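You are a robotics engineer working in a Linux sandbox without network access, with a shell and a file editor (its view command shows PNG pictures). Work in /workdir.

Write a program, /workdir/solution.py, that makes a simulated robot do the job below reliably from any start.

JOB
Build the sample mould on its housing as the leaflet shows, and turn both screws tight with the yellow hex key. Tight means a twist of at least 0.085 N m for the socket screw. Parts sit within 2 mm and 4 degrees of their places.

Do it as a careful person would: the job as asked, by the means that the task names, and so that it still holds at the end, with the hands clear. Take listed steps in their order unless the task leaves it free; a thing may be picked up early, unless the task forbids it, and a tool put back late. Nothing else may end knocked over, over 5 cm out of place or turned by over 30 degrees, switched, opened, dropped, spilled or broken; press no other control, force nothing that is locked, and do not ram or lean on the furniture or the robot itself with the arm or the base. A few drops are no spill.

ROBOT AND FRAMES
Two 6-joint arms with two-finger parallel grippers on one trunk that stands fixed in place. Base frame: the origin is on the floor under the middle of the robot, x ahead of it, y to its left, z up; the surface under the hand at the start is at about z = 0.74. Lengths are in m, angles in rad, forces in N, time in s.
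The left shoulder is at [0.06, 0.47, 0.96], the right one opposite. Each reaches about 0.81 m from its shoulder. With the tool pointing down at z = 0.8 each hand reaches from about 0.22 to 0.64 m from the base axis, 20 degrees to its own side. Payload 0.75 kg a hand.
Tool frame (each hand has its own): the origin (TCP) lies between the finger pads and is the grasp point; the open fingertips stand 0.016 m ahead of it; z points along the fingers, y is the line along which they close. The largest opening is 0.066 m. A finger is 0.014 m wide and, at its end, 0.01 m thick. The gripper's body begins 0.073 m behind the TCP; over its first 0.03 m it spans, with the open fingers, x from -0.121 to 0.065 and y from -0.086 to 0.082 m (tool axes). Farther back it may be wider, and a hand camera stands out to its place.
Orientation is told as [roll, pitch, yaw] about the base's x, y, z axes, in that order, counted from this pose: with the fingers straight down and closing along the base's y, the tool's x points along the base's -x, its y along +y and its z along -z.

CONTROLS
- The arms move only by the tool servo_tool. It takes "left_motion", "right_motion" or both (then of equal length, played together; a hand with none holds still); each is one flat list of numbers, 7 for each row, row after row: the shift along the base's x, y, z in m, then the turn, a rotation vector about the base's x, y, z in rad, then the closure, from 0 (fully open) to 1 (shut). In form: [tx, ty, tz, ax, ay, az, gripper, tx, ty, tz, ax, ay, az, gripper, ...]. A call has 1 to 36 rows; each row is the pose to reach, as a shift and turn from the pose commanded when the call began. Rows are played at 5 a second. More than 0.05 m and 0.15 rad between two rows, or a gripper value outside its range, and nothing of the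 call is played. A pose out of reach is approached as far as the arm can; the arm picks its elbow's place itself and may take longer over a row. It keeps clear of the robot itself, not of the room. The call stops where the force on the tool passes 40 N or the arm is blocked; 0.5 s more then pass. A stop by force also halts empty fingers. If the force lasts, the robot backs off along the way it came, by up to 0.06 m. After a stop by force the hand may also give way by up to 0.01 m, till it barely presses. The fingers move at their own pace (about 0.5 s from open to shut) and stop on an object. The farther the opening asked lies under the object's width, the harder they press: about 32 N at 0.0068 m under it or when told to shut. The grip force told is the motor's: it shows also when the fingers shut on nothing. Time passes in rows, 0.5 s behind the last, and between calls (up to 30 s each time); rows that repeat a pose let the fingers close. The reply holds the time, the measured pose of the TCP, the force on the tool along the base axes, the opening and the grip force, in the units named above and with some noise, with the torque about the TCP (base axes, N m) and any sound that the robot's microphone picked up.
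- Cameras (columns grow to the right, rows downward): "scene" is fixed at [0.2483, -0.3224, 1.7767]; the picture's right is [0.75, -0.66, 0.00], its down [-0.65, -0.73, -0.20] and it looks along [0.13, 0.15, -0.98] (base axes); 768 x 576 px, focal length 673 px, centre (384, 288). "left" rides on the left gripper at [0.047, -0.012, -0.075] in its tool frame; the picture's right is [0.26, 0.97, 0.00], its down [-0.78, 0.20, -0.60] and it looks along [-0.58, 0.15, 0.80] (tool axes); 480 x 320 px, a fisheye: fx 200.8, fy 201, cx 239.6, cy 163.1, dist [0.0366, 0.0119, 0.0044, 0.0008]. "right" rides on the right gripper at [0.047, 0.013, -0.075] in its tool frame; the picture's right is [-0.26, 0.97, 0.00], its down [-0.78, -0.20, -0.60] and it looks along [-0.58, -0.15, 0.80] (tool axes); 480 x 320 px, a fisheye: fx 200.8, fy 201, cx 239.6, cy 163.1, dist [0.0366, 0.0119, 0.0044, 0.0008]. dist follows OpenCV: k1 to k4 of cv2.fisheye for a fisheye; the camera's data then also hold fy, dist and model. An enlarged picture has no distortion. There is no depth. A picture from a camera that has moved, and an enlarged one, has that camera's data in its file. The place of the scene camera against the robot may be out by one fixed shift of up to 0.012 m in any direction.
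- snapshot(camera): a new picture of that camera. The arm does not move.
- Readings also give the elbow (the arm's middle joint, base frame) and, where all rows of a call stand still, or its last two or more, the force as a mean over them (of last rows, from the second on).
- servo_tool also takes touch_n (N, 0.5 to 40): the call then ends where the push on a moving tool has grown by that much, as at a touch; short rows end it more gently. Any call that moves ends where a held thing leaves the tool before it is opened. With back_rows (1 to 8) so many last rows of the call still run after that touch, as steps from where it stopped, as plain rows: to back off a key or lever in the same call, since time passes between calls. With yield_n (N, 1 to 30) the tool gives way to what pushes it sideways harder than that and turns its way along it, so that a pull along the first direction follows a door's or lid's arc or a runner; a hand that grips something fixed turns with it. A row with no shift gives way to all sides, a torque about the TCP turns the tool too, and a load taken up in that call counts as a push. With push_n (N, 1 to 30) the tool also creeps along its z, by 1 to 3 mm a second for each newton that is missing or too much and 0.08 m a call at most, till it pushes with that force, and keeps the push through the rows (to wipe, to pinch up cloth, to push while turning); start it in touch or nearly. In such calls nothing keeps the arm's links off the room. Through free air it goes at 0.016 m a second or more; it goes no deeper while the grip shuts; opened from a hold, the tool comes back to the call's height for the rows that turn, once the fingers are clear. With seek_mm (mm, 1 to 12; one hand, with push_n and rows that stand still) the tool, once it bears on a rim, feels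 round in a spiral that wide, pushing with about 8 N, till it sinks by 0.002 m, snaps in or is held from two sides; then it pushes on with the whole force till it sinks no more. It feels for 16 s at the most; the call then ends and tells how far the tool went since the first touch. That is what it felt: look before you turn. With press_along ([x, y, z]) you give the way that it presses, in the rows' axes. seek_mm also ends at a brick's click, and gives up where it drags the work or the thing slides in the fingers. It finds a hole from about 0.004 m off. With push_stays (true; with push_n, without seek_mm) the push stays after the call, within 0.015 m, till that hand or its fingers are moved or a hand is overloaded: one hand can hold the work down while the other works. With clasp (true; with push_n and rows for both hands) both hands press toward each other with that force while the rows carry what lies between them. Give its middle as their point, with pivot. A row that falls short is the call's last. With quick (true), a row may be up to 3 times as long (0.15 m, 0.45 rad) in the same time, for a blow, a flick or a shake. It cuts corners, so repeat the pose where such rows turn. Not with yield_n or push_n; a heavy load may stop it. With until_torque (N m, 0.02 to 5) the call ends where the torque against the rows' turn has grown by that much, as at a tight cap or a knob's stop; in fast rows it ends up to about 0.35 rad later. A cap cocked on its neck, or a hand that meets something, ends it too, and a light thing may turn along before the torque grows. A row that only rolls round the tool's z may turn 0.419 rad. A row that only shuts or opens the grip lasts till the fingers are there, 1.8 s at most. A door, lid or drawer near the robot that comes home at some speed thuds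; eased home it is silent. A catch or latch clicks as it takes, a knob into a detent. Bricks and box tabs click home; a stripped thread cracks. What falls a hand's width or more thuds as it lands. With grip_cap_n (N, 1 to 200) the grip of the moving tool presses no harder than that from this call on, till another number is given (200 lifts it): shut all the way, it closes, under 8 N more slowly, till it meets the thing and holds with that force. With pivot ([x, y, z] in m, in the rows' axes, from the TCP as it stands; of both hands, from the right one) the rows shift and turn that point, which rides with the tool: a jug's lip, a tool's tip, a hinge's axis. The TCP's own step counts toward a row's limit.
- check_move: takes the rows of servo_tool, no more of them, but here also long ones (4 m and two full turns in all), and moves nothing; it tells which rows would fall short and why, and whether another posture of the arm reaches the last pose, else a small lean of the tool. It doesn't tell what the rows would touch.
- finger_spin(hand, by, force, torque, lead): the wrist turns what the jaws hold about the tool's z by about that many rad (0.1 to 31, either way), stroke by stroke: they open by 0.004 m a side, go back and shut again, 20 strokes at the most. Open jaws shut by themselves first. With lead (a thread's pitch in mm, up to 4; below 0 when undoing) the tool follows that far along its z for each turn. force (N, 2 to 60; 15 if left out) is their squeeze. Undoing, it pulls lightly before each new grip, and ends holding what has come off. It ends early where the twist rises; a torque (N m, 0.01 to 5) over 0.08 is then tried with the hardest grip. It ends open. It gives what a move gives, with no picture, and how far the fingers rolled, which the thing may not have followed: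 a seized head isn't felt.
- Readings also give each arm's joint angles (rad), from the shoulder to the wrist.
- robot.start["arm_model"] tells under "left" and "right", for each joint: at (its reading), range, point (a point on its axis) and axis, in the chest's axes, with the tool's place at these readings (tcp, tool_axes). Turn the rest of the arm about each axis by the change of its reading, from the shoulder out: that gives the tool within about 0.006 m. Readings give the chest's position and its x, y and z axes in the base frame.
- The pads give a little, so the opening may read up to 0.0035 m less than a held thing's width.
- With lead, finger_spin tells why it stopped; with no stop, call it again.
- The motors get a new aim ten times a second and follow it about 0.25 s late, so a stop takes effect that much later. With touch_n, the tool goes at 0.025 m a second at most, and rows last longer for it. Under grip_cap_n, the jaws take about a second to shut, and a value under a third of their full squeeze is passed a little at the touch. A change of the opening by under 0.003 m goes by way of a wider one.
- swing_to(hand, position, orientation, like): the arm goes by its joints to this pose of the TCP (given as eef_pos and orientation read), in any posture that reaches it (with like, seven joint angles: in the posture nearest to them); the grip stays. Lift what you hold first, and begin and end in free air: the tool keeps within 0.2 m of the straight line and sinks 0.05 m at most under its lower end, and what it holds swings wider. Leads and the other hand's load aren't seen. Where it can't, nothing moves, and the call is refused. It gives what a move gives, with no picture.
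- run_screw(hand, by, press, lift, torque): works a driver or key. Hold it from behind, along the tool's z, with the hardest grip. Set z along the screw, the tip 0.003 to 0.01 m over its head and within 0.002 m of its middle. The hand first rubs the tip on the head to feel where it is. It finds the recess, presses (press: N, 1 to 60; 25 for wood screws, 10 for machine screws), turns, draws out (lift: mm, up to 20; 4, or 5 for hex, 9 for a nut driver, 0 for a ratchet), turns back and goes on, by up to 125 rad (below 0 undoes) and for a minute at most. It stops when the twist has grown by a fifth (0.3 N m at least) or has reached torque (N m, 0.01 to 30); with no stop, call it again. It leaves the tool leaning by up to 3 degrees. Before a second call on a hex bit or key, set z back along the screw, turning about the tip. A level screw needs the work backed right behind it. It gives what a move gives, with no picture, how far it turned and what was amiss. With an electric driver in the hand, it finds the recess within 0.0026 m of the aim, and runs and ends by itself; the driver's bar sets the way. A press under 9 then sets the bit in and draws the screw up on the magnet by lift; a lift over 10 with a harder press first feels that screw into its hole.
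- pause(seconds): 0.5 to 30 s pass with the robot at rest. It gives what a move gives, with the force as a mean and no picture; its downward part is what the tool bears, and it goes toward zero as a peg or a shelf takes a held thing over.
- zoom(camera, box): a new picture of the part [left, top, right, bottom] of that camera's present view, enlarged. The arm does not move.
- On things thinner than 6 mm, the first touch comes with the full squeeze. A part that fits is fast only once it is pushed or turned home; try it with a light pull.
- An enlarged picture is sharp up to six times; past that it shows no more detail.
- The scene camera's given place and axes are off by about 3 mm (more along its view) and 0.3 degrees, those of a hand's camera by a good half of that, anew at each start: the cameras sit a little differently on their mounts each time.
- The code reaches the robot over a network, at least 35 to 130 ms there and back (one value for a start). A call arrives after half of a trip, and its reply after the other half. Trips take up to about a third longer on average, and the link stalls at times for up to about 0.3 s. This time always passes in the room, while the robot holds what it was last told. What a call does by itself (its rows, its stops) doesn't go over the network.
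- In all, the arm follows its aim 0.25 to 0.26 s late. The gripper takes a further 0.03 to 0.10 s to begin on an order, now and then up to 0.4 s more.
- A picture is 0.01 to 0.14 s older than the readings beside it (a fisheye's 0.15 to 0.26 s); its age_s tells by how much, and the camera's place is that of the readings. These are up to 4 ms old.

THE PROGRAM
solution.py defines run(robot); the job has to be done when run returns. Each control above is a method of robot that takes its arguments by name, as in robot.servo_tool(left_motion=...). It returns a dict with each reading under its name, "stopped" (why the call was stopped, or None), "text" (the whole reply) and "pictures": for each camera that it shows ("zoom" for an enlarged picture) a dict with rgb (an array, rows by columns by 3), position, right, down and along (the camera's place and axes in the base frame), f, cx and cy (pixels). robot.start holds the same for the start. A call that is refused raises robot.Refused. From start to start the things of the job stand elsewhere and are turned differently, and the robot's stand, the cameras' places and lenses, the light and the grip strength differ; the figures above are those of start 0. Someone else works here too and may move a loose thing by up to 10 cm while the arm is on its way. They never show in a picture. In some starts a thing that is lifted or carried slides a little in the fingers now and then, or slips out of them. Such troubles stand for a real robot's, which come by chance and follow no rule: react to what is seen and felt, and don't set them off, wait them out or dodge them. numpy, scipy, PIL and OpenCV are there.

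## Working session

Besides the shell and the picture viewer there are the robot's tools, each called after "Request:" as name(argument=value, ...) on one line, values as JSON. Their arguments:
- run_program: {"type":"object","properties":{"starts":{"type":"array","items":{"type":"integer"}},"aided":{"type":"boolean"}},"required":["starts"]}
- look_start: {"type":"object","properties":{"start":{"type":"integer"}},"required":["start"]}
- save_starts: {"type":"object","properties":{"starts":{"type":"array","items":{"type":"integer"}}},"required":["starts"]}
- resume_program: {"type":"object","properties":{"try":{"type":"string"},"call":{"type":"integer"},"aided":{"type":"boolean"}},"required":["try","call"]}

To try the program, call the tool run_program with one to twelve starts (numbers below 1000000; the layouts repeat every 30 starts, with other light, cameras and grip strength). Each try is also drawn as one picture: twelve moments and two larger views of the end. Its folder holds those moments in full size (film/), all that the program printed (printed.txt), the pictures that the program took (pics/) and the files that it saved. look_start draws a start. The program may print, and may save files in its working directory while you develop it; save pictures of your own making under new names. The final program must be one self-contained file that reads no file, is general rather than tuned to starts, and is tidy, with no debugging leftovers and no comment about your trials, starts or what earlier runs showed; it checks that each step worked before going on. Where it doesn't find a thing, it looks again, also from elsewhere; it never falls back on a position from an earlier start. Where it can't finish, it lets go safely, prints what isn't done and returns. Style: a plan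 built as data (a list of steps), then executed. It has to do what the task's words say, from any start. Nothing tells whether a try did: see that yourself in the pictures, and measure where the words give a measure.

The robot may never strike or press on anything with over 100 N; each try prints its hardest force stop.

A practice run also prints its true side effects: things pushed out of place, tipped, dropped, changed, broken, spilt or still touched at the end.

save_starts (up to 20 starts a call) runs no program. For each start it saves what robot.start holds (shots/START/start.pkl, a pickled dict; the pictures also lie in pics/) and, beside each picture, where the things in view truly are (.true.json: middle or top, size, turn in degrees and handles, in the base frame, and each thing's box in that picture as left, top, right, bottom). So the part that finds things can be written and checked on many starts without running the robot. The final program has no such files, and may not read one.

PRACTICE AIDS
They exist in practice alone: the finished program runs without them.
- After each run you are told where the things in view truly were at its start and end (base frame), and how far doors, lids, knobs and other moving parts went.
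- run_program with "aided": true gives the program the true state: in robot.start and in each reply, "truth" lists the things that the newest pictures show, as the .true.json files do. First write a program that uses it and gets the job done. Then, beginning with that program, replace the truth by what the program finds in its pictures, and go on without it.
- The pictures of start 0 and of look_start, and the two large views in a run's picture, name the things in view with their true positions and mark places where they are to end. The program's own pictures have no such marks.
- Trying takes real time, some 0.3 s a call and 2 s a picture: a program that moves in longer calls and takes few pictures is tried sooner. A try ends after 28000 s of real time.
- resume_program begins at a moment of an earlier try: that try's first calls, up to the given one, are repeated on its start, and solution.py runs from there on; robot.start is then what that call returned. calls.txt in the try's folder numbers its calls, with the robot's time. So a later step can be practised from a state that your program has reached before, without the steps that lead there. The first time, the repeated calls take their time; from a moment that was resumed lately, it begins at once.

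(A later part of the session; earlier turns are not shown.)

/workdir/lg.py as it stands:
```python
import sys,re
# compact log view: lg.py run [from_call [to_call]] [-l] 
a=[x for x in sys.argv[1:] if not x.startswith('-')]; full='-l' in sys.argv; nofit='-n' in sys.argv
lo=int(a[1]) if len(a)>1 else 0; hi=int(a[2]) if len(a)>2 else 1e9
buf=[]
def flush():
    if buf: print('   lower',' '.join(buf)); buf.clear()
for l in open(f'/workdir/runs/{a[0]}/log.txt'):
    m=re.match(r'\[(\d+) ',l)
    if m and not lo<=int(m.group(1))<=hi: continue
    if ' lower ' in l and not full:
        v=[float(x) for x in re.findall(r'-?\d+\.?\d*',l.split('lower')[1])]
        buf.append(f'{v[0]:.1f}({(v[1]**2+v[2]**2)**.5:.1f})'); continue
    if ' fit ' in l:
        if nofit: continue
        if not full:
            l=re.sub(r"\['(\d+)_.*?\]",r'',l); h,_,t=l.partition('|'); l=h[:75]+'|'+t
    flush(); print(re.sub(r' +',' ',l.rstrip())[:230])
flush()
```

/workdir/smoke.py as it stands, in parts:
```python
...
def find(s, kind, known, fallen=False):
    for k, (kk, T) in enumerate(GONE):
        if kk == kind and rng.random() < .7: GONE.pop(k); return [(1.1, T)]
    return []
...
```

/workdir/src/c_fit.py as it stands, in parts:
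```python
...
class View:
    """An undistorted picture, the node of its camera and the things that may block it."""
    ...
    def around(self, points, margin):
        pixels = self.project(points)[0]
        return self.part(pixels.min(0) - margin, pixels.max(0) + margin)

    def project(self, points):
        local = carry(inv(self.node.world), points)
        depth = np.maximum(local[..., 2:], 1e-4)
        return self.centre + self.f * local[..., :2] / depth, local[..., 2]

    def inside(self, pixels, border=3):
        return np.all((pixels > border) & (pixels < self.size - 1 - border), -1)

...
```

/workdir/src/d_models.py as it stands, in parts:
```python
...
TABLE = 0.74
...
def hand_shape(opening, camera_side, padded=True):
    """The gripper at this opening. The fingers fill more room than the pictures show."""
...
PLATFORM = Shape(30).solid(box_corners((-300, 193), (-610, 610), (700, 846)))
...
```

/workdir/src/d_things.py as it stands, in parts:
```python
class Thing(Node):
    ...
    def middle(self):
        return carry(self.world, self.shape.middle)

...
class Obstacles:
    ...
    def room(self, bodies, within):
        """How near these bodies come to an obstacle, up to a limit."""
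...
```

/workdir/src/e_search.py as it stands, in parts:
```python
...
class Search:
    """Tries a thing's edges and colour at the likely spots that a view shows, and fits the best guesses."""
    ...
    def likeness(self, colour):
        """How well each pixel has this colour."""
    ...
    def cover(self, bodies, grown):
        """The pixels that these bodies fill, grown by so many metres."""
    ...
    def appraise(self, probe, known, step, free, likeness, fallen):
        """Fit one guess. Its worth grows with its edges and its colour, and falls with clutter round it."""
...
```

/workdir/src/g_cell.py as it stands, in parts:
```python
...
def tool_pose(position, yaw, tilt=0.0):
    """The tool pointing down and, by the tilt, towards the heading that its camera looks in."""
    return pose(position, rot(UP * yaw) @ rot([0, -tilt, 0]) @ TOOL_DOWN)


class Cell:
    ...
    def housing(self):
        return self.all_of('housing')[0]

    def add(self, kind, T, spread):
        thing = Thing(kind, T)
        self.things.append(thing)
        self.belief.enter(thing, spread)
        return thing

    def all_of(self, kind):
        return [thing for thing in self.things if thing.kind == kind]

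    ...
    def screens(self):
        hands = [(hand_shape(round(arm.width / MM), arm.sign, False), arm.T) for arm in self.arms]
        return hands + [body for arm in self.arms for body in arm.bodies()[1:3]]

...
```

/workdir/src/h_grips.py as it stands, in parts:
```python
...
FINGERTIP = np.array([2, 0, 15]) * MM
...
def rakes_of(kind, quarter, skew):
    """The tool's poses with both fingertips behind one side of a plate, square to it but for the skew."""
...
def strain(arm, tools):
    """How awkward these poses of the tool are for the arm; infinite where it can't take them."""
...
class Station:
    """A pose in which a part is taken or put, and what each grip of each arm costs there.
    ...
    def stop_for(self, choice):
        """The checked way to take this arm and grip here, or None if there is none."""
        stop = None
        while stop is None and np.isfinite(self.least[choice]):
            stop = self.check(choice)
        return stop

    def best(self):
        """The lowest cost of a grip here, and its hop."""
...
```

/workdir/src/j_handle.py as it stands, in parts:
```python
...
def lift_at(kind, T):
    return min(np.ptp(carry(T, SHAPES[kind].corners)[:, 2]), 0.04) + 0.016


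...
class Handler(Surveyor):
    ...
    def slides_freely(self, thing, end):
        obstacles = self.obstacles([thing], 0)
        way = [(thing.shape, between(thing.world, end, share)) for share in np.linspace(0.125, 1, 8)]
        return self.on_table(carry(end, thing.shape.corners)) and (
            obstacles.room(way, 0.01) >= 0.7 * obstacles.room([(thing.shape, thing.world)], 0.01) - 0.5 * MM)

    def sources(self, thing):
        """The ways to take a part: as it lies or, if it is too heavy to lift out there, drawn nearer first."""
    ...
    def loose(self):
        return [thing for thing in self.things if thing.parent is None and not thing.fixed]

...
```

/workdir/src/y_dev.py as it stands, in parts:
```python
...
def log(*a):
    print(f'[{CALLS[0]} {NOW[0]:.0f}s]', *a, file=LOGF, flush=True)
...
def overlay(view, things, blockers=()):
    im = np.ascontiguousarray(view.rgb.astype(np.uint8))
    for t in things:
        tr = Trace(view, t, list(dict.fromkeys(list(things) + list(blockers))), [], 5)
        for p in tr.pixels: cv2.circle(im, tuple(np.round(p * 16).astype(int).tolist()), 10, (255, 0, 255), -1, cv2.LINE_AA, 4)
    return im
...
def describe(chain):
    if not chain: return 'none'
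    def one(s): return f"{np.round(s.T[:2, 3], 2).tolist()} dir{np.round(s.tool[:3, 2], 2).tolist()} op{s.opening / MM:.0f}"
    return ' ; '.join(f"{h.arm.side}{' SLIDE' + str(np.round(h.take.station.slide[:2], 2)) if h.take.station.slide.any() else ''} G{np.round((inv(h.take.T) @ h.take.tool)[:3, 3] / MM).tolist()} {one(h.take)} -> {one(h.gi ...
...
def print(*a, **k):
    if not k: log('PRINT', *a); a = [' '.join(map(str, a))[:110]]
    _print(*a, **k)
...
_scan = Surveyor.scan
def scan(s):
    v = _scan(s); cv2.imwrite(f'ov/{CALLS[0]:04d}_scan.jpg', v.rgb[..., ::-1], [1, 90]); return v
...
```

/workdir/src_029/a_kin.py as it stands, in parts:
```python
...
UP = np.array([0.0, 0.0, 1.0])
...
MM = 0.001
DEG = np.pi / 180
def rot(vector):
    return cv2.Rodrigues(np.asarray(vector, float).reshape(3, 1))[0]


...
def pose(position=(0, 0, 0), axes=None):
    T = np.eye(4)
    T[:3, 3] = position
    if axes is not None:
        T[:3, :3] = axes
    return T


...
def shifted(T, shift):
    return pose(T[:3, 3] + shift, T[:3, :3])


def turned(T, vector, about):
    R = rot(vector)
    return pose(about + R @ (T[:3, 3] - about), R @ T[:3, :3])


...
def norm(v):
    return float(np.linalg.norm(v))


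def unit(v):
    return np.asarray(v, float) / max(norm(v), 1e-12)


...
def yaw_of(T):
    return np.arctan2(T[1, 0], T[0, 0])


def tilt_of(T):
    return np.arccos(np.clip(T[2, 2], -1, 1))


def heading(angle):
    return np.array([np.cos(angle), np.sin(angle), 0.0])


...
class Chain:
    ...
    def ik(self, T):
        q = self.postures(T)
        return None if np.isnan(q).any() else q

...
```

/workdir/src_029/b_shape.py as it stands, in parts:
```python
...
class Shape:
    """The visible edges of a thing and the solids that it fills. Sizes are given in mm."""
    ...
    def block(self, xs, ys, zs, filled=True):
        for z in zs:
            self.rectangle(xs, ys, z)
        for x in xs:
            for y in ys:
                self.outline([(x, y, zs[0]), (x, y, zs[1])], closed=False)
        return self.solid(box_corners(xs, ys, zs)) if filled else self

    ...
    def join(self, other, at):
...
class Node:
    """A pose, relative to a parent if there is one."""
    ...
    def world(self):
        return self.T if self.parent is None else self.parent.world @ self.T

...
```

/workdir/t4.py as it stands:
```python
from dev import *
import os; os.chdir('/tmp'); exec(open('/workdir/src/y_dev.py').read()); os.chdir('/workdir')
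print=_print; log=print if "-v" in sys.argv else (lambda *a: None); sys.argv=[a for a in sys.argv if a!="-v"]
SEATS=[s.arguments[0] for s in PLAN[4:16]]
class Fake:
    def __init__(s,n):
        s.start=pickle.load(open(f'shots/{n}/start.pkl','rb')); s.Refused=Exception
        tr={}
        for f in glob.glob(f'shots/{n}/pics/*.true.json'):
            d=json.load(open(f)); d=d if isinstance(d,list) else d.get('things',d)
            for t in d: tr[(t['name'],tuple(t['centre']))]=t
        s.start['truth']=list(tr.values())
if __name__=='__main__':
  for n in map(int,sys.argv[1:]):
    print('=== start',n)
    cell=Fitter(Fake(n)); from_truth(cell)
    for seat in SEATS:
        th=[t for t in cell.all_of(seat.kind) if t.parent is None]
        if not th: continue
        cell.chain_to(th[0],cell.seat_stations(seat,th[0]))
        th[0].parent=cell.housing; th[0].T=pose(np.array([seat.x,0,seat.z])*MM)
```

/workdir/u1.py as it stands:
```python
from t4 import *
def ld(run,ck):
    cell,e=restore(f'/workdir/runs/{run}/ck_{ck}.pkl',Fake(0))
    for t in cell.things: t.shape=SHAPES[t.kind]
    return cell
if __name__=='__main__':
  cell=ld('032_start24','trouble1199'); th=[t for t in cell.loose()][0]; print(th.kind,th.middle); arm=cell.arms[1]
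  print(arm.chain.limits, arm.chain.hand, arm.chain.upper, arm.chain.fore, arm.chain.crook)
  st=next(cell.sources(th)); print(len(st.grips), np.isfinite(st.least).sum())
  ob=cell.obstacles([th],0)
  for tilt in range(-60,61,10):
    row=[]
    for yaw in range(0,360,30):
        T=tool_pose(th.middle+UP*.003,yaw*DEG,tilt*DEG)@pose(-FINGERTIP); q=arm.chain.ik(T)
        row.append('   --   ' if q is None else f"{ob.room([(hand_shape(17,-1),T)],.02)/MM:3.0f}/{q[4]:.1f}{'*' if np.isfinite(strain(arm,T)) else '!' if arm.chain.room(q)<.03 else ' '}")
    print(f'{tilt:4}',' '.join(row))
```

```bash
cd /workdir; cat > u2.py <<'EOF'
from u1 import *
cell=ld('032_start20','trouble771'); th=cell.all_of('core plate')[0]; print(th.middle,yaw_of(th.world)/DEG,cell.housing.middle)
for s in cell.sources(th): print('source',s.slide,np.isfinite(s.least).sum(), s.best()[0])
obstacles,lift=cell.obstacles([th],0),lift_at(th.kind,th.world)
for quarter,skew in product(range(4),(0,20,-20)):
    row=[]
    for length in (0.03,0.055,0.08,0.11,0.14,.18):
        way=-heading(yaw_of(th.world)+quarter*np.pi/2+skew*DEG); end=shifted(turned(th.world,UP*skew*DEG,th.middle),length*way)
        if not cell.slides_freely(th,end): row.append('blocked'); continue
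        c,hop=Station(cell.arms,th.kind,th.world,obstacles,lift,(0,),lifted=False,slide=length*way,grips=rakes_of(th.kind,quarter,skew),pushing=True).best()
        row.append(f'{c:.0f}/{Station(cell.arms,th.kind,end,obstacles,lift).best()[0]:.0f}/{Station(cell.arms,th.kind,end,obstacles,lift,lifted=False).best()[0]:.0f}')
    print(quarter,skew,np.round(way[:2],2),row)
print([ (arm.side,np.round(norm((th.middle-arm.chain.shoulder)[:2]),3)) for arm in cell.arms])
st=Station(cell.arms,th.kind,th.world,obstacles,lift,lifted=False); print('unlifted',np.isfinite(st.least).sum(),describe([st.best()[1]]) if st.best()[1] else None)
EOF
OMP_NUM_THREADS=1 python3 u2.py
```

```text
[ 0.5877 -0.0461  0.7502] 86.49294780059518 [ 0.5058 -0.2485  0.7923]
source [0. 0. 0.] 0 inf
source [-0.0777 -0.019   0.    ] 10 inf
0 0 [-0.06 -1.  ] ['blocked', 'blocked', 'blocked', 'blocked', 'blocked', 'blocked']
0 20 [ 0.28 -0.96] ['3/inf/inf', '3/inf/inf', '3/inf/inf', '3/inf/inf', '3/inf/inf', '3/inf/inf']
0 -20 [-0.4  -0.92] ['inf/7/3', 'blocked', 'blocked', 'blocked', 'blocked', 'blocked']
1 0 [ 1.   -0.06] ['4/inf/inf', 'blocked', 'blocked', 'blocked', 'blocked', 'blocked']
1 20 [0.96 0.28] ['1/inf/inf', 'blocked', 'blocked', 'blocked', 'blocked', 'blocked']
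1 -20 [ 0.92 -0.4 ] ['5/inf/4', 'blocked', 'blocked', 'blocked', 'blocked', 'blocked']
2 0 [0.06 1.  ] ['5/inf/inf', '5/inf/inf', '5/inf/inf', '5/inf/inf', '5/inf/14', '5/6/6']
2 20 [-0.28  0.96] ['inf/inf/9', 'inf/inf/4', 'inf/inf/3', 'inf/2/1', 'inf/1/1', 'inf/0/0']
2 -20 [0.4  0.92] ['3/inf/6', '3/inf/14', '3/inf/inf', '3/inf/inf', '3/inf/inf', '3/inf/inf']
3 0 [-1.    0.06] ['inf/17/4', 'inf/2/2', 'inf/1/1', 'inf/1/1', 'inf/0/0', 'inf/0/0']
3 20 [-0.96 -0.28] ['inf/inf/10', 'inf/13/6', 'blocked', 'blocked', 'blocked', 'blocked']
3 -20 [-0.92  0.4 ] ['inf/inf/3', 'inf/5/2', 'inf/2/2', 'inf/1/1', 'inf/1/1', 'inf/1/1']
[('left', np.float64(0.738)), ('right', np.float64(0.677))]
unlifted 10 right G[-19.0, -0.0, 28.0] [0.59, -0.05] dir[0.05, 0.76, -0.64] op64 -> [0.59, -0.05] dir[0.05, 0.76, -0.64] op64
```

```bash
cd /workdir; cat >> u2.py <<'EOF'
out=min(((th.middle-arm.chain.shoulder)*[1,1,0] for arm in cell.arms),key=norm)
for turn in (0,25,-25,50,-50,-70):
    row=[]
    for length in np.arange(0.02,0.15,0.02):
        slide=-length*rot(UP*turn*DEG)@unit(out)
        row.append(f"{norm(out+slide):.3f}:"+('blk' if not cell.slides_freely(th,shifted(th.world,slide)) else f"{Station(cell.arms,th.kind,th.world,obstacles,lift,slide=slide).best()[0]:.0f}"))
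    print(turn,row)
EOF
OMP_NUM_THREADS=1 python3 u2.py | tail -6; cat > u3.py <<'EOF'
from u1 import *
cell=ld('032_start913','trouble940'); 
for t in cell.loose(): print(t.kind,t.middle,round(tilt_of(t.world)/DEG),round(yaw_of(t.world)/DEG), t.world[:3,2])
th=[t for t in cell.loose() if t.kind=='pin'][0]
s=next(cell.sources(th)); print(np.isfinite(s.least).sum(), len(s.grips)); ch=[c for c in range(len(s.least)) if s.stop_for(c)]; print(len(ch),[ (c//len(s.grips), np.round(s.grips[c%len(s.grips)].T[:3,2],1).tolist()) for c in ch][:50])
EOF
OMP_NUM_THREADS=1 python3 u3.py; python3 lg.py 032_start913 740 822 -n | sed 's/np.float64//g' | cut -c1-260
```

```text
0 ['0.657:inf', '0.637:inf', '0.617:blk', '0.597:blk', '0.577:blk', '0.557:blk', '0.537:blk']
25 ['0.659:inf', '0.641:blk', '0.623:blk', '0.605:blk', '0.588:blk', '0.570:blk', '0.553:blk']
-25 ['0.659:inf', '0.641:inf', '0.623:inf', '0.605:inf', '0.588:inf', '0.570:blk', '0.553:blk']
50 ['0.664:inf', '0.652:inf', '0.640:inf', '0.628:blk', '0.617:blk', '0.607:blk', '0.597:blk']
-50 ['0.664:inf', '0.652:inf', '0.640:14', '0.628:14', '0.617:14', '0.607:14', '0.597:14']
-70 ['0.670:inf', '0.664:inf', '0.659:inf', '0.654:16', '0.649:14', '0.646:14', '0.643:14']
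cavity plate [ 0.368  -0.1976  0.7502] 0 112 [-0.0012 -0.001   1.    ]
retainer plate [0.4733 0.2455 0.7451] 0 65 [-0.0004  0.0012  1.    ]
core plate [0.5742 0.0736 0.7501] 0 43 [-0.0013  0.0003  1.    ]
bush [ 0.6259 -0.231   0.7528] 0 117 [-0.0003  0.0001  1.    ]
spring [ 0.6063 -0.1531  0.7545] 0 0 [-0.0014  0.0003  1.    ]
screw [ 0.3877 -0.2967  0.7499] 0 0 [-0.0007  0.0004  1.    ]
screw [ 0.2789 -0.4426  0.7498] 0 0 [0.0001 0.0008 1.    ]
spring [ 0.4494 -0.4003  0.7545] 0 0 [-0.0004 -0.0001  1.    ]
insert [ 0.2654 -0.1288  0.748 ] 0 149 [-0.0006 -0.0006  1.    ]
pin [ 0.4039 -0.0045  0.7423] 94 112 [ 0.9198  0.3874 -0.0631]
0 208
0 []
[748 1120s] grip right 0.0 -> 4.7 [-0.7 0.6 0.67 0.14 0.13 0.13]
[761 1140s] room 0.0
[767 1144s] room 0.0
   lower 28.3(0.7) 28.5(1.3) 27.1(0.9) 26.1(0.8) 23.8(0.7) 22.9(0.4) 20.1(0.5)
[775 1152s] grip right 13.0 -> 13.5 [ 0.19 0.2 0.1 0.04 -0.08 -0.03]
[780 1155s] seated pin [-0.13 0.11 -0.5 -0.12 -0.3 0. ]
[780 1155s] CHECKPOINT 5 780
[780 1155s] ##### stand the second ejector pin cpu=488
[780 1155s] chain pin cpu=0.0 none
[796 1184s] grip right 10.6 -> 18.7 [ 0.6 0.7 0.29 -0.15 -0.1 -0.12]
[814 1203s] grip right 33.6 -> 33.7 [ 0.5 -0.06 0.02 -0.22 -0.17 0.12]
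[820 1207s] chain pin cpu=0.0 none
[820 1207s] PRINT Trouble stand the second ejector pin no grip leads the pin to its place
[820 1207s] CHECKPOINT trouble820 820
```

```bash
cd /workdir; python3 lg.py 032_start906 44 460 -n | sed 's/np.float64//g' | grep -v "CHECKP\| grip \|lower\|room" | cut -c1-250
```

```text
[45 108s] reconsider ejector plate [(205, (0.9), 0), (206, (0.9), 0), (168, (0.92), 179)]
[80 154s] chain ejector plate cpu=0.3 right G[-16.0, 0.0, 20.0] [0.32, -0.1] dir[0.01, -0.5, -0.87] op64 -> [0.54, -0.09] dir[-0.0, 0.5, -0.87] op57
[86 173s] reconsider ejector plate [(244, (0.91), 0), (243, (0.91), 0), (205, (0.92), 180)]
[101 187s] FORCED DROP ejector plate 26 36
[102 194s] at [ 0.511 -0.082 0.941]
[103 196s] PRINT Trouble mount the ejector plate the ejector plate has left the right hand
[133 238s] seek ejector plate False [1.19 1.19 1.18] (array([ 0.45 , -0.197, 0.74 ]), 101, 0)
[133 238s] chain ejector plate cpu=0.1 right G[19.0, 0.0, 18.0] [0.45, -0.2] dir[-0.09, 0.49, -0.87] op64 -> [0.54, -0.09] dir[-0.0, 0.5, -0.87] op57
[137 255s] reconsider ejector plate [(202, (0.9), 0), (202, (0.9), 0), (157, (0.89), 180)]
[155 271s] FORCED DROP ejector plate 6 13
[156 274s] at [ 0.534 -0.11 0.934]
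[157 276s] PRINT Trouble mount the ejector plate the ejector plate has left the right hand
[187 318s] seek ejector plate False [0.67 0.67 0.67] (array([ 0.394, -0.167, 0.74 ]), 94, 0)
[187 318s] seek ejector plate True [ 0.74 0.08 -0.02] (array([ 0.388, -0.169, 0.753]), -86, 33)
[187 318s] seek bush False [0.69 0.67 0.66] (array([0.635, 0.256, 0.745]), 176, 62)
[187 318s] seek bush True [0.8 0.8 0.73] (array([ 0.373, -0.135, 0.74 ]), -85, 54)
[187 318s] chain ejector plate cpu=0.0 none
[187 318s] right ejector plate [0.54 0.03 0.84] cpu=1.0 right G[-23.0, 2.0, 8.0] [0.39, -0.17] dir[-0.04, 0.01, -1.0] op62 -> [0.32, -0.2] dir[0.17, -0.0, -0.98] op62 ((23.2), 'roll', -30, 'to', array([0. , 0.64, 0.77]))
[191 360s] reconsider ejector plate [(174, (0.73), 32), (172, (0.73), 32), (213, (0.86), 148)]
[191 360s] chain ejector plate cpu=0.0 none
[191 360s] right ejector plate [-0.53 -0.04 -0.85] cpu=0.5 right G[-33.0, -2.0, 2.0] [0.39, -0.17] dir[-0.07, 0.64, -0.77] op62 -> [0.31, -0.2] dir[0.0, 0.77, -0.64] op62 ((24.9), 'roll', 30, 'to', array([-1., 0., 0.]))
[195 367s] reconsider ejector plate [(218, (0.87), 148), (218, (0.87), 148), (178, (0.73), 32)]
[208 382s] STOPPED swing_to stopped (right hand): the held thing left the tool; the commanded pose is now the measured one
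[208 382s] PRINT Trouble mount the ejector plate the ejector plate has left the right hand
[228 392s] seek ejector plate False [0.59 0.59 0.58] (array([ 0.397, -0.164, 0.74 ]), 94, 0)
[228 392s] seek ejector plate True [0.5 0.3 0.27] (array([ 0.392, -0.165, 0.752]), -86, 29)
[245 392s] seek ejector plate False [0.59 0.59 0.59] (array([ 0.396, -0.164, 0.74 ]), 94, 0)
[245 392s] seek ejector plate True [0.5 0.27 0.24] (array([ 0.392, -0.165, 0.752]), -86, 29)
[248 443s] seek ejector plate False [ 0.01 -0.01 -0.03] (array([ 0.406, -0.157, 0.74 ]), 86, 0)
[248 443s] seek ejector plate True [ 0.48 0.25 -0.4 ] (array([ 0.384, -0.186, 0.789]), 61, 59)
[251 462s] seek ejector plate False [-0.22 -0.22 -0.25] None
[251 462s] seek ejector plate True [0.33 0.16 0.1 ] (array([ 0.424, -0.205, 0.796]), 0, 99)
[254 480s] seek ejector plate False [0.08 0.08 0.08] (array([ 0.398, -0.163, 0.74 ]), 93, 0)
[254 480s] seek ejector plate True [0.85 0.71 0.71] (array([ 0.397, -0.165, 0.762]), 94, 152)
[254 480s] chain ejector plate cpu=0.0 none
[254 480s] right ejector plate [-0.48 -0.03 -0.88] cpu=1.5 right G[-33.0, -3.0, -5.0] [0.4, -0.16] dir[-0.22, 0.63, -0.74] op65 -> [0.31, -0.2] dir[0.2, 0.74, -0.64] op65 ((25.0), 'roll', 15, 'to', array([-1., 0., 0.]))
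[258 501s] reconsider ejector plate [(216, (0.87), 152), (216, (0.87), 152), (176, (0.73), 28)]
[275 518s] FORCED DROP ejector plate 8 31
[276 523s] at [ 0.387 -0.157 0.86 ]
[277 524s] PRINT Trouble mount the ejector plate the ejector plate has left the right hand
[297 532s] seek ejector plate False [0.81 0.81 0.81] (array([ 0.378, -0.189, 0.74 ]), 16, 0)
[297 532s] seek ejector plate True [0.86 0.71 0.68] (array([ 0.379, -0.189, 0.745]), 16, 176)
[297 532s] seek bush False [0.85 0.7 0.65] (array([ 0.364, -0.137, 0.745]), -96, 55)
[297 532s] seek bush True [0.64 0.64 0.6 ] (array([ 0.364, -0.136, 0.737]), -96, 53)
[297 532s] chain ejector plate cpu=0.0 none
[297 532s] right ejector plate [ 0.04 0.06 -1. ] cpu=0.0 none None
[301 574s] reconsider bush [(139, (0.82), 54), (139, (0.82), 54), (100, (0.67), 126)]
[319 592s] FORCED DROP bush 4 17
[320 595s] at [ 0.41 -0.216 0.832]
[321 596s] PRINT Trouble mount the ejector plate the bush has left the right hand
[341 605s] seek bush False [0.71 0.7 0.69] (array([0.606, 0.257, 0.745]), 179, 63)
[341 605s] seek bush True [0.75 0.73 0.71] (array([ 0.768, -0.245, 0.81 ]), -173, 90)
[341 605s] chain ejector plate cpu=0.0 none
[341 605s] right ejector plate [ 0. 0.01 -1. ] cpu=1.2 right G[16.0, 0.0, -9.0] [0.38, -0.19] dir[-0.16, -0.04, -0.99] op64 -> [0.32, -0.1] dir[-0.49, 0.85, -0.17] op64 ((15.9), 'roll', 0, 'to', array([1., 0., 0.]))
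[345 646s] reconsider ejector plate [(91, (0.71), 180), (92, (0.71), 180), (70, (0.6), 0)]
[363 663s] FORCED DROP ejector plate 15 26
[364 668s] NOTE heard: thud, thud
[364 668s] at [ 0.287 -0.129 0.828]
[365 669s] PRINT Trouble mount the ejector plate the ejector plate has left the right hand
[385 679s] seek ejector plate False [0.07 0.06 0.06] (array([ 0.297, -0.012, 0.74 ]), 90, 0)
[385 679s] seek ejector plate True [0.68 0.59 0.46] (array([ 0.723, -0.165, 0.816]), 6, 70)
[385 679s] chain ejector plate cpu=0.0 none
[385 679s] right ejector plate [0.94 0.11 0.33] cpu=2.6 right G[19.0, 0.0, -8.0] [0.72, -0.17] dir[0.98, 0.1, -0.18] op64 -> [0.36, -0.15] dir[0.25, -0.43, -0.87] op64 ((26.5), 'roll', 0, 'to', array([ 0., 0., -1.]))
[391 718s] reconsider ejector plate [(-25, (0.35), 71), (3, 0.0, 0), (-3, 0.0, 180)]
[391 718s] PRINT Trouble mount the ejector plate the ejector plate is not where it was
[410 728s] seek ejector plate False [0.07 0.06 0.06] (array([0.297, 0.026, 0.74 ]), 91, 0)
[410 728s] seek ejector plate True [0.66 0.66 0.42] (array([ 0.732, -0.174, 0.779]), -71, 67)
[427 728s] seek ejector plate False [0.06 0.06 0.06] (array([ 0.3 , -0.437, 0.74 ]), 90, 0)
[427 728s] seek ejector plate True [0.62 0.35 0.35] (array([ 0.732, -0.174, 0.778]), -69, 67)
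[430 778s] seek ejector plate False [-1. -1. -1.] None
[430 778s] seek ejector plate True [0.57 0.55 0.43] (array([ 0.74 , -0.165, 0.748]), 105, 37)
[433 797s] seek ejector plate False [ 0.11 -0.03 -0.05] (array([ 0.259, -0.126, 0.74 ]), 132, 0)
[433 797s] seek ejector plate True [-0.46 -0.5 -0.64] None
[436 819s] seek ejector plate False [] None
[436 819s] seek ejector plate True [0.73 0.44 0.42] (array([ 0.544, -0.078, 0.781]), 42, 42)
[436 819s] chain ejector plate cpu=0.7 none
[436 819s] right ejector plate [0.67 0. 0.74] cpu=0.1 none None
[454 846s] seek ejector plate False [0.06 0.06 0.06] (array([ 0.3 , -0.447, 0.74 ]), 90, 0)
[454 846s] seek ejector plate True [0.7 0.66 0.54] (array([ 0.738, -0.176, 0.766]), 101, 67)
[454 846s] chain ejector plate cpu=0.0 none
[454 846s] right ejector plate [0.91 0.11 0.41] cpu=0.0 none None
[454 846s] right bush [-0.12 0.99 -0. ] cpu=0.1 none None
```

```bash
cd /workdir; python3 lg.py 032_start901 44 640 -n | sed 's/np.float64//g' | grep -v "CHECKP\|lower\|room" | cut -c1-220; ls runs/032_start901/ov/*scan* runs/032_start906/ov/*scan* | cut -c6- | tr '\n' ' '
```

```text
[44 101s] reconsider ejector plate [(231, (0.9), 0), (232, (0.9), 0), (196, (0.92), 180)]
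[54 111s] grip left 41.0 -> 49.7 [ 0.4 -0.12 -0.09 -0.06 -0.23 0.17]
[60 121s] FORCED DROP ejector plate 12 23
[61 124s] at [ 0.366 -0.007 0.863]
[62 126s] PRINT Trouble mount the ejector plate the ejector plate has left the left hand
[64 128s] grip left 47.5 -> 47.5 [-0.2 -0.11 0.11 0.05 -0.14 -0.25]
[82 136s] seek ejector plate False [ 0.14 0.02 -0.23] (array([0.412, 0.083, 0.74 ]), 131, 0)
[82 136s] seek ejector plate True [1.07 1.07 0.85] (array([0.394, 0.069, 0.769]), 131, 90)
[82 136s] seek spring False [1.16 1.16 0.21] (array([0.357, 0.07 , 0.74 ]), 0, 0)
[82 136s] seek pin False [0.64 0.62 0.56] (array([ 0.457, -0.208, 0.74 ]), 0, 0)
[99 136s] seek pin False [0.62 0.61 0.59] (array([ 0.457, -0.207, 0.74 ]), 0, 0)
[99 136s] chain ejector plate cpu=0.0 none
[99 136s] right ejector plate [0.76 0.65 0. ] cpu=0.2 none None
[103 178s] reconsider bush [(126, (0.77), 0), (100, (0.75), 1), (75, (0.65), 176)]
[119 193s] grip left 45.0 -> 53.1 [-1.18 0.65 1. 0.22 0.37 0.02]
[125 197s] FORCED DROP bush 18 21
[126 202s] NOTE heard: thud
[126 202s] at [0.266 0.202 0.778]
[127 204s] PRINT Trouble mount the ejector plate the bush has left the left hand
[129 206s] grip left 52.4 -> 52.3 [-1.88 1.04 1.11 0.27 0.64 -0.06]
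[147 212s] seek bush False [1.04 1.04 0.9 ] (array([0.268, 0.201, 0.74 ]), 61, 0)
[147 212s] seek pin False [0.52 0.51 0.5 ] (array([ 0.475, -0.208, 0.74 ]), 0, 0)
[164 212s] seek pin False [0.52 0.5 0.49] (array([0.608, 0.097, 0.74 ]), 0, 0)
[164 212s] chain ejector plate cpu=0.0 none
[164 212s] right ejector plate [0.76 0.65 0. ] cpu=0.0 none None
[184 274s] STOPPED swing_to stopped (left hand): the force on the tool passed its limit at 40 N (the readings are from after the stop); the commanded pose is now the measured one
[184 274s] PRINT Trouble mount the ejector plate the left hand was stopped: stopped (left hand): the force on the tool passed its limit at 40 N (the readings are from after the stop); the commanded pose is now the measur
[202 282s] seek pin False [0.62 0.56 0.55] (array([ 0.457, -0.208, 0.74 ]), 0, 0)
[219 282s] seek pin False [0.65 0.59 0.53] (array([ 0.457, -0.208, 0.74 ]), 0, 0)
[219 282s] chain ejector plate cpu=0.0 none
[219 282s] right ejector plate [0.76 0.65 0. ] cpu=0.0 none None
[244 336s] grip left 10.6 -> 10.3 [ 4.5 3.17 0.62 -0.05 -0.31 1.17]
[246 340s] grip left 33.6 -> 33.5 [ 4.5 2.77 1.03 0.05 -0.28 0.56]
[249 342s] PRINT Trouble mount the ejector plate the left hand missed the spring
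[267 350s] seek pin False [0.92 0.64 0.64] (array([0.326, 0.064, 0.744]), 0, 0)
[267 350s] chain ejector plate cpu=0.0 none
[267 350s] right ejector plate [0.76 0.65 0. ] cpu=0.0 none None
[286 395s] grip left 10.6 -> 19.0 [0.01 0.01 0.11 0.07 0.07 0.33]
[305 416s] grip left 33.6 -> 34.0 [ 0.18 -0.01 0.09 -0.12 -0.04 0.18]
[311 420s] chain ejector plate cpu=0.0 none
[311 420s] right ejector plate [0.76 0.65 0. ] cpu=0.0 none None
[315 428s] reconsider retainer plate [(215, (0.95), 0), (215, (0.95), 0), (219, (0.95), 180)]
[315 428s] chain ejector plate cpu=0.0 none
[315 428s] right ejector plate [0.76 0.65 0. ] cpu=0.0 none None
[315 428s] right retainer plate [ 0. -0. -1.] cpu=2.4 left G[7.0, -0.0, -8.0] [0.43, 0.16] dir[-0.39, -0.31, -0.87] op64 -> [0.4, 0.35] dir[0.43, 0.75, -0.5] op64 ((14.4), 'roll', 0, 'to', array([1., 0., 0.]))
[319 437s] reconsider retainer plate [(217, (0.95), 180), (217, (0.95), 180), (214, (0.95), 0)]
[328 446s] grip left 41.0 -> 49.8 [0.21 0.01 0.1 0.08 0.06 0.06]
[334 450s] FORCED DROP retainer plate 12 23
[335 454s] at [0.387 0.322 0.858]
[336 456s] PRINT Trouble mount the ejector plate the retainer plate has left the left hand
[338 458s] grip left 47.8 -> 47.6 [-0.29 0.3 0.31 0.09 -0.07 0.06]
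[356 463s] seek retainer plate False [1.23 1.23 1.23] (array([0.42 , 0.367, 0.74 ]), 72, 0)
[356 463s] chain ejector plate cpu=0.0 none
[356 463s] right ejector plate [0.76 0.65 0. ] cpu=0.0 none None
[375 496s] grip left 0.0 -> 5.0 [-0.39 0.41 0.31 0.12 0.05 0. ]
[381 500s] FORCED DROP pin 3 18
[382 502s] at [0.349 0.133 0.856]
[383 504s] PRINT Trouble mount the ejector plate the pin has left the left hand
[385 506s] grip left 7.0 -> 6.2 [-0.39 -0.2 0.11 0.04 -0.12 0.12]
[403 512s] seek pin False [0.87 0.87 0.6 ] (array([0.35 , 0.101, 0.745]), 131, 93)
[403 512s] chain ejector plate cpu=0.0 none
[403 512s] right ejector plate [0.76 0.65 0. ] cpu=0.0 none None
[422 547s] grip left 0.0 -> 5.4 [-0.78 0.12 0.21 0.12 0.17 0. ]
[429 552s] FORCED DROP pin 2 11
[430 554s] at [0.362 0.124 0.854]
[431 556s] PRINT Trouble mount the ejector plate the pin has left the left hand
[433 558s] grip left 7.0 -> 6.1 [-0.88 0.62 0.41 0.14 0.2 0. ]
[451 565s] seek pin False [0.75 0.74 0.74] (array([0.234, 0.118, 0.745]), 120, 93)
[451 565s] chain ejector plate cpu=0.0 none
[451 565s] right ejector plate [0.76 0.65 0. ] cpu=0.0 none None
[470 608s] grip left 0.0 -> 4.9 [-0.06 0.2 -0.01 0.19 -0.1 0.11]
[487 629s] grip left 20.0 -> 19.8 [-0.1 0.11 0.1 0. 0.08 0.17]
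[493 634s] chain ejector plate cpu=0.0 none
[493 634s] right ejector plate [0.76 0.65 0. ] cpu=0.0 none None
[508 658s] grip left 0.0 -> 4.7 [ 0.33 -1.31 0.33 -0.45 0.04 -0.12]
[525 673s] grip left 20.0 -> 19.6 [ 0.31 0.3 0.1 0.04 -0.04 0.11]
[530 677s] chain ejector plate cpu=0.0 none
[530 677s] right ejector plate [0.76 0.65 0. ] cpu=0.0 none None
[534 691s] PRINT Trouble mount the ejector plate the pin is not where it was
[552 699s] seek pin False [0.84 0.83 0.83] (array([0.339, 0.177, 0.74 ]), 0, 0)
[552 699s] chain ejector plate cpu=0.0 none
[552 699s] right ejector plate [0.76 0.65 0. ] cpu=0.0 none None
[557 721s] PRINT Trouble mount the ejector plate the pin is not where it was
[575 728s] seek pin False [0.67 0.61 0.6 ] (array([0.348, 0.102, 0.744]), 0, 0)
[592 728s] seek pin False [0.69 0.61 0.61] (array([0.348, 0.102, 0.744]), 0, 0)
[592 728s] chain ejector plate cpu=0.0 none
[592 728s] right ejector plate [0.76 0.65 0. ] cpu=0.0 none None
[597 764s] PRINT Trouble mount the ejector plate the pin is not where it was
[615 773s] seek pin False [0.61 0.59 0.58] (array([0.386, 0.225, 0.745]), -44, 90)
[632 773s] seek pin False [0.61 0.59 0.55] (array([0.386, 0.225, 0.745]), -44, 90)
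[632 773s] chain ejector plate cpu=0.0 none
[632 773s] right ejector plate [0.76 0.65 0. ] cpu=0.0 none None
[632 773s] PRINT Trouble mount the ejector plate no grip leads the ejector plate to its place
032_start901/ov/0019_scan.jpg 032_start901/ov/0082_scan.jpg 032_start901/ov/0099_scan.jpg 032_start901/ov/0147_scan.jpg 032_start901/ov/0164_scan.jpg 032_start901/ov/0202_scan.jpg 032_start901/ov/0219_scan.jpg 032_start901/ov/0267_scan.jpg 032_start901/ov/0356_scan.jpg 032_start901/ov/0403_scan.jpg 032_start901/ov/0451_scan.jpg 032_start901/ov/0552_scan.jpg 032_start901/ov/0575_scan.jpg 032_start901/ov/0592_scan.jpg 032_start901/ov/0615_scan.jpg 032_start901/ov/0632_scan.jpg 032_start901/ov/0649_scan.jpg 032_start901/ov/0666_scan.jpg 032_start901/ov/0683_scan.jpg 032_start901/ov/0700_scan.jpg 032_start901/ov/0717_scan.jpg 032_start901/ov/0734_scan.jpg 032_start901/ov/0751_scan.jpg 032_start901/ov/0768_scan.jpg 032_start906/ov/0019_scan.jpg 032_start906/ov/0133_scan.jpg 032_start906/ov/0187_scan.jpg 032_start906/ov/0228_scan.jpg 032_start906/ov/0245_scan.jpg 032_start906/ov/0297_scan.jpg 032_start906/ov/0341_scan.jpg 032_start906/ov/0385_scan.jpg 032_start906/ov/0410_scan.jpg 032_start906/ov/0427_scan.jpg 032_start906/ov/0454_scan.jpg 032_start906/ov/0471_scan.jpg 032_start906/ov/0488_scan.jpg 032_start906/ov/0505_scan.jpg 032_start906/ov/0522_scan.jpg 032_start906/ov/0539_scan.jpg 
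```

```bash
cd /workdir; cat > u4.py <<'EOF'
from u1 import *
def scan_view(cell,run,n):
    w=cell.overview; rgb=np.asarray(Image.open(f'/workdir/runs/{run}/ov/{n:04d}_scan.jpg'))
    return View(dict(rgb=rgb,f=4*w['f'],cx=4*w['cx'],cy=4*w['cy']),cell.scene,cell.screens()+[(PLATFORM,np.eye(4))])
if __name__=='__main__':
  cell=ld('032_start24','trouble1199'); v=scan_view(cell,'032_start24',1199); cell.things=[t for t in cell.things if t not in cell.loose()]
  print(cell.housing.middle); off=cell.housing.middle[:2]-[.45,-.2]; true=np.r_[np.array([.198,-.451])+off,TABLE]
  S=Search(v,cell.area); o=S.find('screw',cell.things); print([(round(w,2),np.round(T[:3,3],3).tolist()) for w,T in sorted(o,key=lambda x:-x[0])[:5]])
  free=1-S.cover([(t.shape,t.world) for t in cell.things]+v.screens,.002); lk=S.likeness('grey'); p=Thing('screw',pose(true)); print(S.appraise(p,cell.things,.002,free,lk,False),p.middle)
  w=v.around(p.corners,120); pl=Node(np.eye(4),shape=Shape().block((100,193),(-610,610),(700,846))); w.screens=[]
  overlay(w,[p,pl],scale=3).save('v/a.png')
  th=cell.add('screw',pose(true),np.eye(6)*1e-6); s=next(cell.sources(th)); print(np.isfinite(s.least).sum(),s.best()[0]); arm=cell.arms[1]; ob=cell.obstacles([th],0)
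  for tilt in range(-60,61,10):
    row=[]
    for yaw in range(0,360,30):
        T=tool_pose(th.middle+UP*.003,yaw*DEG,tilt*DEG)@pose(-FINGERTIP); q=arm.chain.ik(T)
        row.append('   --   ' if q is None else f"{ob.room([(hand_shape(17,-1),T)],.02)/MM:3.0f}/{q[4]:.1f}{'*' if np.isfinite(strain(arm,T)) else '!' if arm.chain.room(q)<.03 else ' '}")
    print(f'{tilt:4}',' '.join(row))
EOF
OMP_NUM_THREADS=1 python3 u4.py
```

```text
[ 0.4513 -0.199   0.792 ]
[(np.float64(0.5), [0.279, -0.068, 0.752]), (np.float64(0.5), [0.77, -0.318, 0.743]), (np.float64(0.49), [0.701, -0.33, 0.743]), (np.float64(0.48), [0.702, -0.33, 0.742]), (np.float64(0.47), [0.279, -0.109, 0.752])]
-0.11079894488130636 [ 0.1974 -0.4501  0.7498]Traceback (most recent call last):
  File "/workdir/u4.py", line 11, in <module>
    overlay(w,[p,pl],scale=3).save('v/a.png')
    ~~~~~~~^^^^^^^^^^^^^^^^^^
TypeError: overlay() got an unexpected keyword argument 'scale'
```

View /workdir/v/a.png

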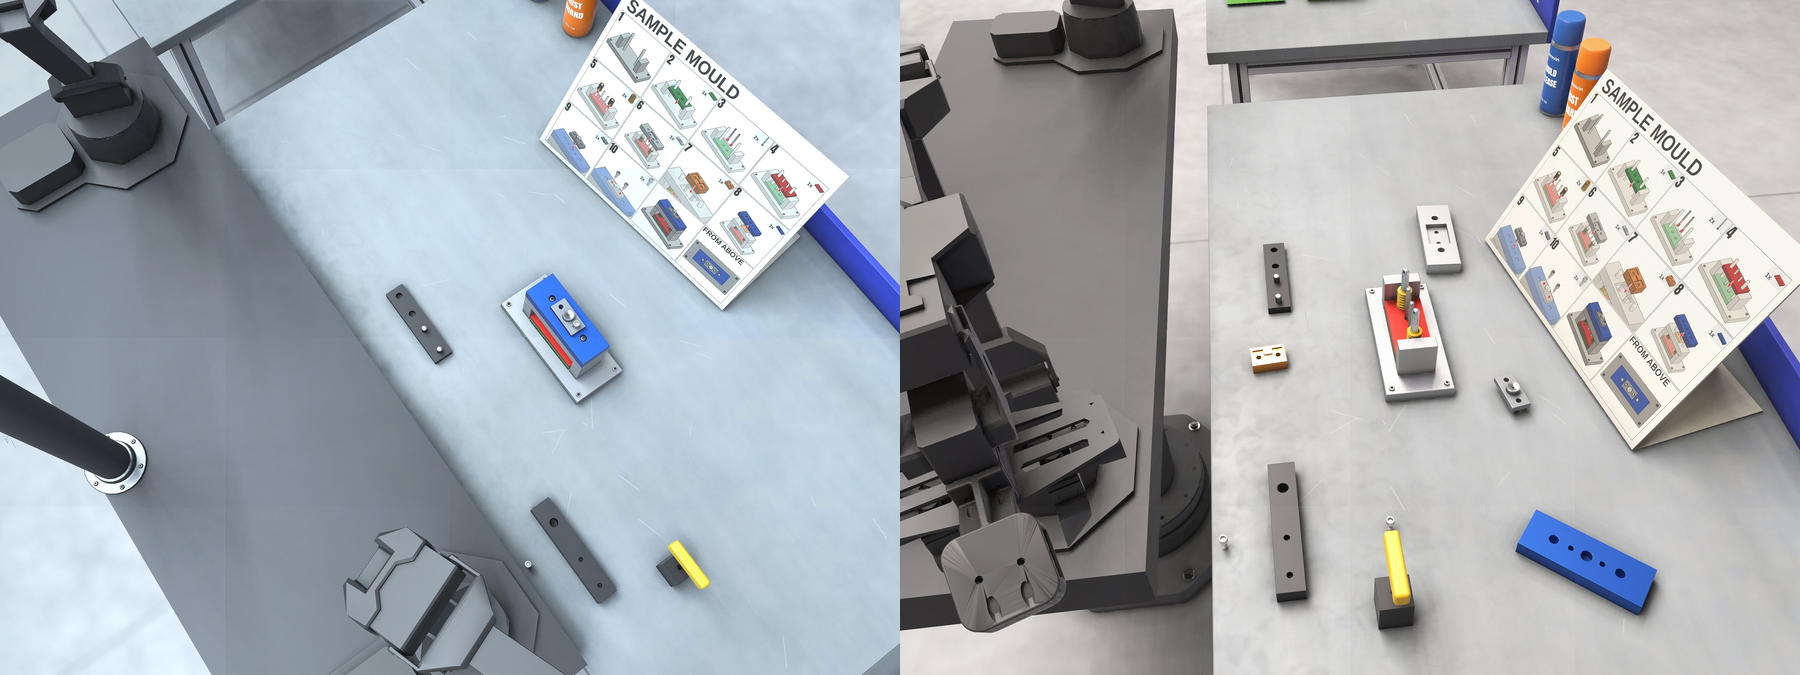

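```bash
cd /workdir; sed -i "s/overlay(w,\[p,pl\],scale=3).save('v\/a.png')/Image.fromarray(overlay(w,[p,pl])).resize((900,900),3).save('v\/a.png')/" u4.py; OMP_NUM_THREADS=1 python3 u4.py
```

```text
[ 0.4513 -0.199   0.792 ]
[(np.float64(0.5), [0.279, -0.068, 0.752]), (np.float64(0.5), [0.77, -0.318, 0.743]), (np.float64(0.49), [0.701, -0.33, 0.743]), (np.float64(0.48), [0.702, -0.33, 0.742]), (np.float64(0.47), [0.279, -0.109, 0.752])]
-0.11079894488130636 [ 0.1974 -0.4501  0.7498]
120 4.138884878072638
 -60  -4/1.3*  -6/1.3* -30/1.2* -71/1.1* -73/0.9* -73/0.8* -73/0.3* -73/0.6* -71/0.9* -68/1.0* -30/1.2* -22/1.3*
 -50   2/1.2*  -6/1.2* -32/1.1* -56/0.9* -73/0.8* -73/0.7* -73/0.6! -73/0.7* -66/0.7* -54/0.9* -32/1.0*  -6/1.1*
 -40   1/1.0*  -7/1.0* -31/0.9* -40/0.8* -73/0.7* -73/0.7* -73/1.3! -73/0.8! -60/0.6* -40/0.7* -31/0.9*  -7/1.0*
 -30   1/0.8*  -7/0.8* -28/0.8* -29/0.7* -61/0.5* -61/0.5* -61/1.1! -61/0.7! -50/0.5* -29/0.6* -28/0.7*  -7/0.8*
 -20   0/0.7* -15/0.6* -26/0.6* -29/0.5* -44/0.4* -47/0.3* -39/0.4! -47/0.4! -44/0.3* -29/0.4* -26/0.5* -15/0.6*
 -10 -11/0.5* -25/0.5* -31/0.4* -29/0.3* -40/0.3* -40/0.1  -32/0.0  -40/0.1  -40/0.2  -29/0.3* -31/0.4* -25/0.4*
   0 -23/0.3* -33/0.3* -36/0.3* -28/0.2* -35/0.2* -32/0.2* -21/0.2* -32/0.2* -35/0.2* -28/0.2* -36/0.2* -33/0.3*
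  10 -32/0.0  -41/0.1  -40/0.2  -29/0.3* -30/0.4* -24/0.4*  -9/0.5! -24/0.5* -30/0.4* -29/0.3* -40/0.3* -41/0.1 
  20 -40/0.4! -48/0.4! -45/0.3* -29/0.4* -25/0.5* -15/0.6*  -3/0.7! -15/0.6* -25/0.6* -29/0.5* -45/0.4* -48/0.3 
  30 -50/1.0! -54/0.7! -51/0.5! -29/0.6* -28/0.7* -10/0.8*  -2/0.8! -10/0.8! -28/0.8* -29/0.7* -51/0.5! -54/0.5*
  40 -68/1.3! -68/0.9! -68/0.6* -40/0.7! -31/0.9* -10/1.0!  -1/1.0! -10/1.0! -31/0.9* -40/0.8  -57/0.7! -68/0.7*
  50 -72/0.6! -72/0.7* -69/0.8* -53/0.9! -32/1.0!  -9/1.1!  -0/1.2!  -9/1.2! -32/1.1! -53/1.0! -63/0.8* -72/0.7*
  60 -73/0.4* -72/0.7* -72/0.9* -68/1.0! -30/1.2! -18/1.3!  -4/1.3!  -8/1.3! -30/1.2! -68/1.1! -69/0.9* -72/0.8*
```

View /workdir/v/a.png

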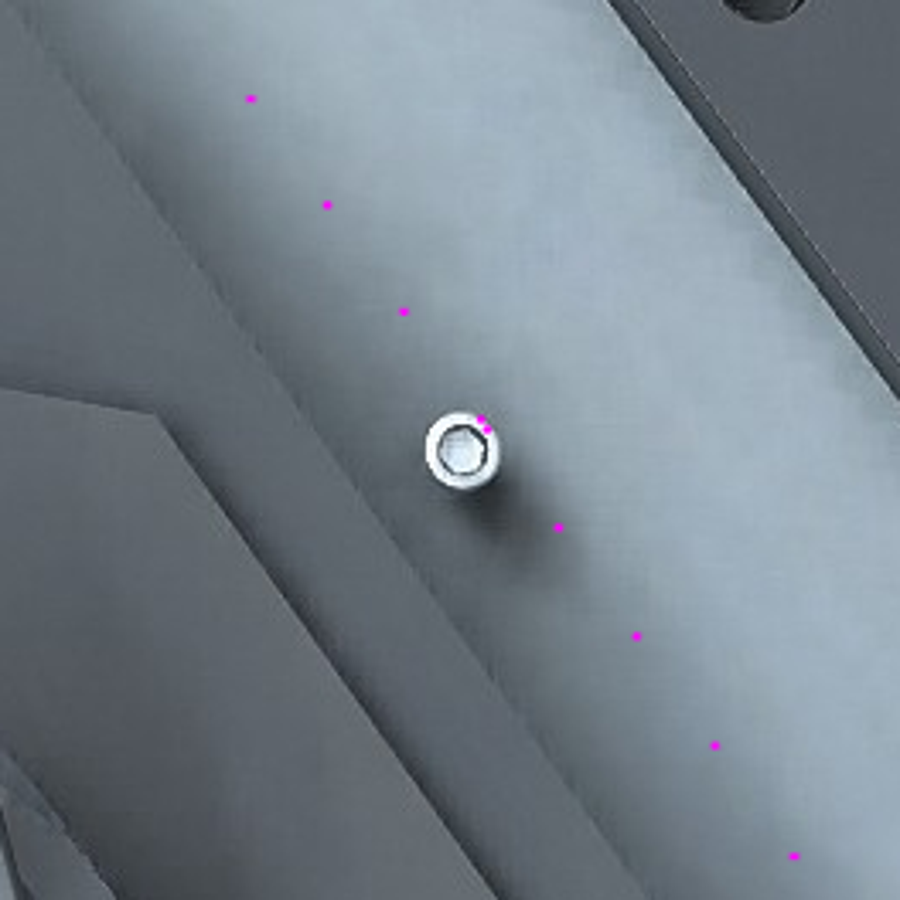

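```bash
cd /workdir; cat > u5.py <<'EOF'
from u4 import *
xs=np.arange(.14,.22,.0005); zs=np.arange(.70,.92,.001); tot=np.zeros((len(zs),len(xs))); ims=[]
for r in sorted(glob.glob('runs/029_*')+glob.glob('runs/032_*')):
    run=r[5:]
    try: cell=ld(run,'3'); v=scan_view(cell,run,int(sorted(glob.glob(r+'/ov/*scan.jpg'))[0][-13:-9]))
    except Exception as e: continue
    eye=cell.scene.world[:3,3]; g=cv2.GaussianBlur(v.rgb.astype(np.float32).mean(2),(0,0),1.5)
    ys=np.arange(-.55,.55,.005); xx=np.arange(.10,.26,.0005)
    P=np.stack(np.meshgrid(xx,ys,[.846],indexing='ij'),-1)[:,:,0]; px=v.project(P.reshape(-1,3))[0].reshape(len(xx),-1,2).astype(np.float32); ok=v.inside(px).all(0)
    prof=cv2.remap(g,px[...,0],px[...,1],1)[:,ok]; d=np.abs(np.median(np.diff(np.log(prof+5),axis=0),axis=1)); 
    pk=[k for k in range(1,len(d)-1) if d[k]>d[k-1] and d[k]>=d[k+1] and d[k]>.006]
    print(run,np.round(eye,3),np.round(cell.housing.middle[0],3),[(round(xx[k]+.00025,4),round(float(d[k]),3)) for k in pk],flush=True)
    for k in pk:
        at=eye[0]+(xx[k]-eye[0])*(eye[2]-zs)/(eye[2]-.846); tot+=np.exp(-((xs[None]-at[:,None])/.002)**2)
cv2.imwrite('v/a.png',cv2.resize((tot[::-1]/tot.max()*255).astype(np.uint8),None,fx=4,fy=3))
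EOF
OMP_NUM_THREADS=1 python3 u5.py | sed 's/np.float64//g'
```

```text
029_start31 [ 0.378 -0.804  1.466] 0.498 [((0.1773), 0.08), ((0.1958), 0.132), ((0.2493), 0.011), ((0.2508), 0.018)]
029_start36 [ 0.277 -0.214  1.906] 0.544 [((0.1708), 0.16), ((0.1763), 0.209), ((0.2558), 0.018)]
029_start37 [ 0.059 -0.123  1.811] 0.497 [((0.1728), 0.013), ((0.2068), 0.018), ((0.2103), 0.066), ((0.2118), 0.066)]
029_start38 [ 0.168 -0.296  1.852] 0.447 [((0.1733), 0.007), ((0.1758), 0.278), ((0.1768), 0.103), ((0.1803), 0.023), ((0.1873), 0.02), ((0.1943), 0.009), ((0.1953), 0.009), ((0.2003), 0.008)]
029_start39 [-0.015 -0.188  1.797] 0.449 [((0.1728), 0.039), ((0.1753), 0.01), ((0.1773), 0.009), ((0.1798), 0.01), ((0.1823), 0.01)]
029_start41 [ 0.271 -0.153  1.891] 0.549 [((0.1763), 0.149), ((0.1818), 0.196), ((0.2568), 0.019)]
032_start20 [ 0.334 -1.009  1.583] 0.506 [((0.1853), 0.12), ((0.1963), 0.242), ((0.2483), 0.034), ((0.2498), 0.018)]
032_start21 [0.073 1.396 1.823] 0.446 [((0.1718), 0.042), ((0.1768), 0.019), ((0.1833), 0.008), ((0.1843), 0.008), ((0.1883), 0.009)]
032_start22 [ 0.053 -0.152  1.83 ] 0.396 [((0.1713), 0.033), ((0.1748), 0.018), ((0.1768), 0.014), ((0.1793), 0.012), ((0.1823), 0.009), ((0.1843), 0.007), ((0.1873), 0.01)]
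032_start23 [ 0.105 -1.101  1.429] 0.448 [((0.1733), 0.012), ((0.1758), 0.014), ((0.1768), 0.014), ((0.1808), 0.011), ((0.1838), 0.009), ((0.1888), 0.007)]
032_start24 [ 0.05  -0.465  2.154] 0.451 [((0.1763), 0.023), ((0.1823), 0.013), ((0.1843), 0.013), ((0.1903), 0.01), ((0.1918), 0.01), ((0.1953), 0.01)]
032_start901 [-0.088 -0.204  2.156] 0.496 [((0.1713), 0.019), ((0.1973), 0.024), ((0.2023), 0.085)]
032_start906 [ 0.275 -0.298  1.895] 0.542 [((0.1683), 0.02), ((0.1698), 0.023), ((0.1738), 0.021), ((0.1753), 0.007), ((0.2523), 0.014), ((0.2533), 0.014), ((0.2588), 0.019)]
032_start913 [-0.054  0.018  2.095] 0.507 [((0.1813), 0.01), ((0.2088), 0.016), ((0.2128), 0.058), ((0.2138), 0.057)]
```

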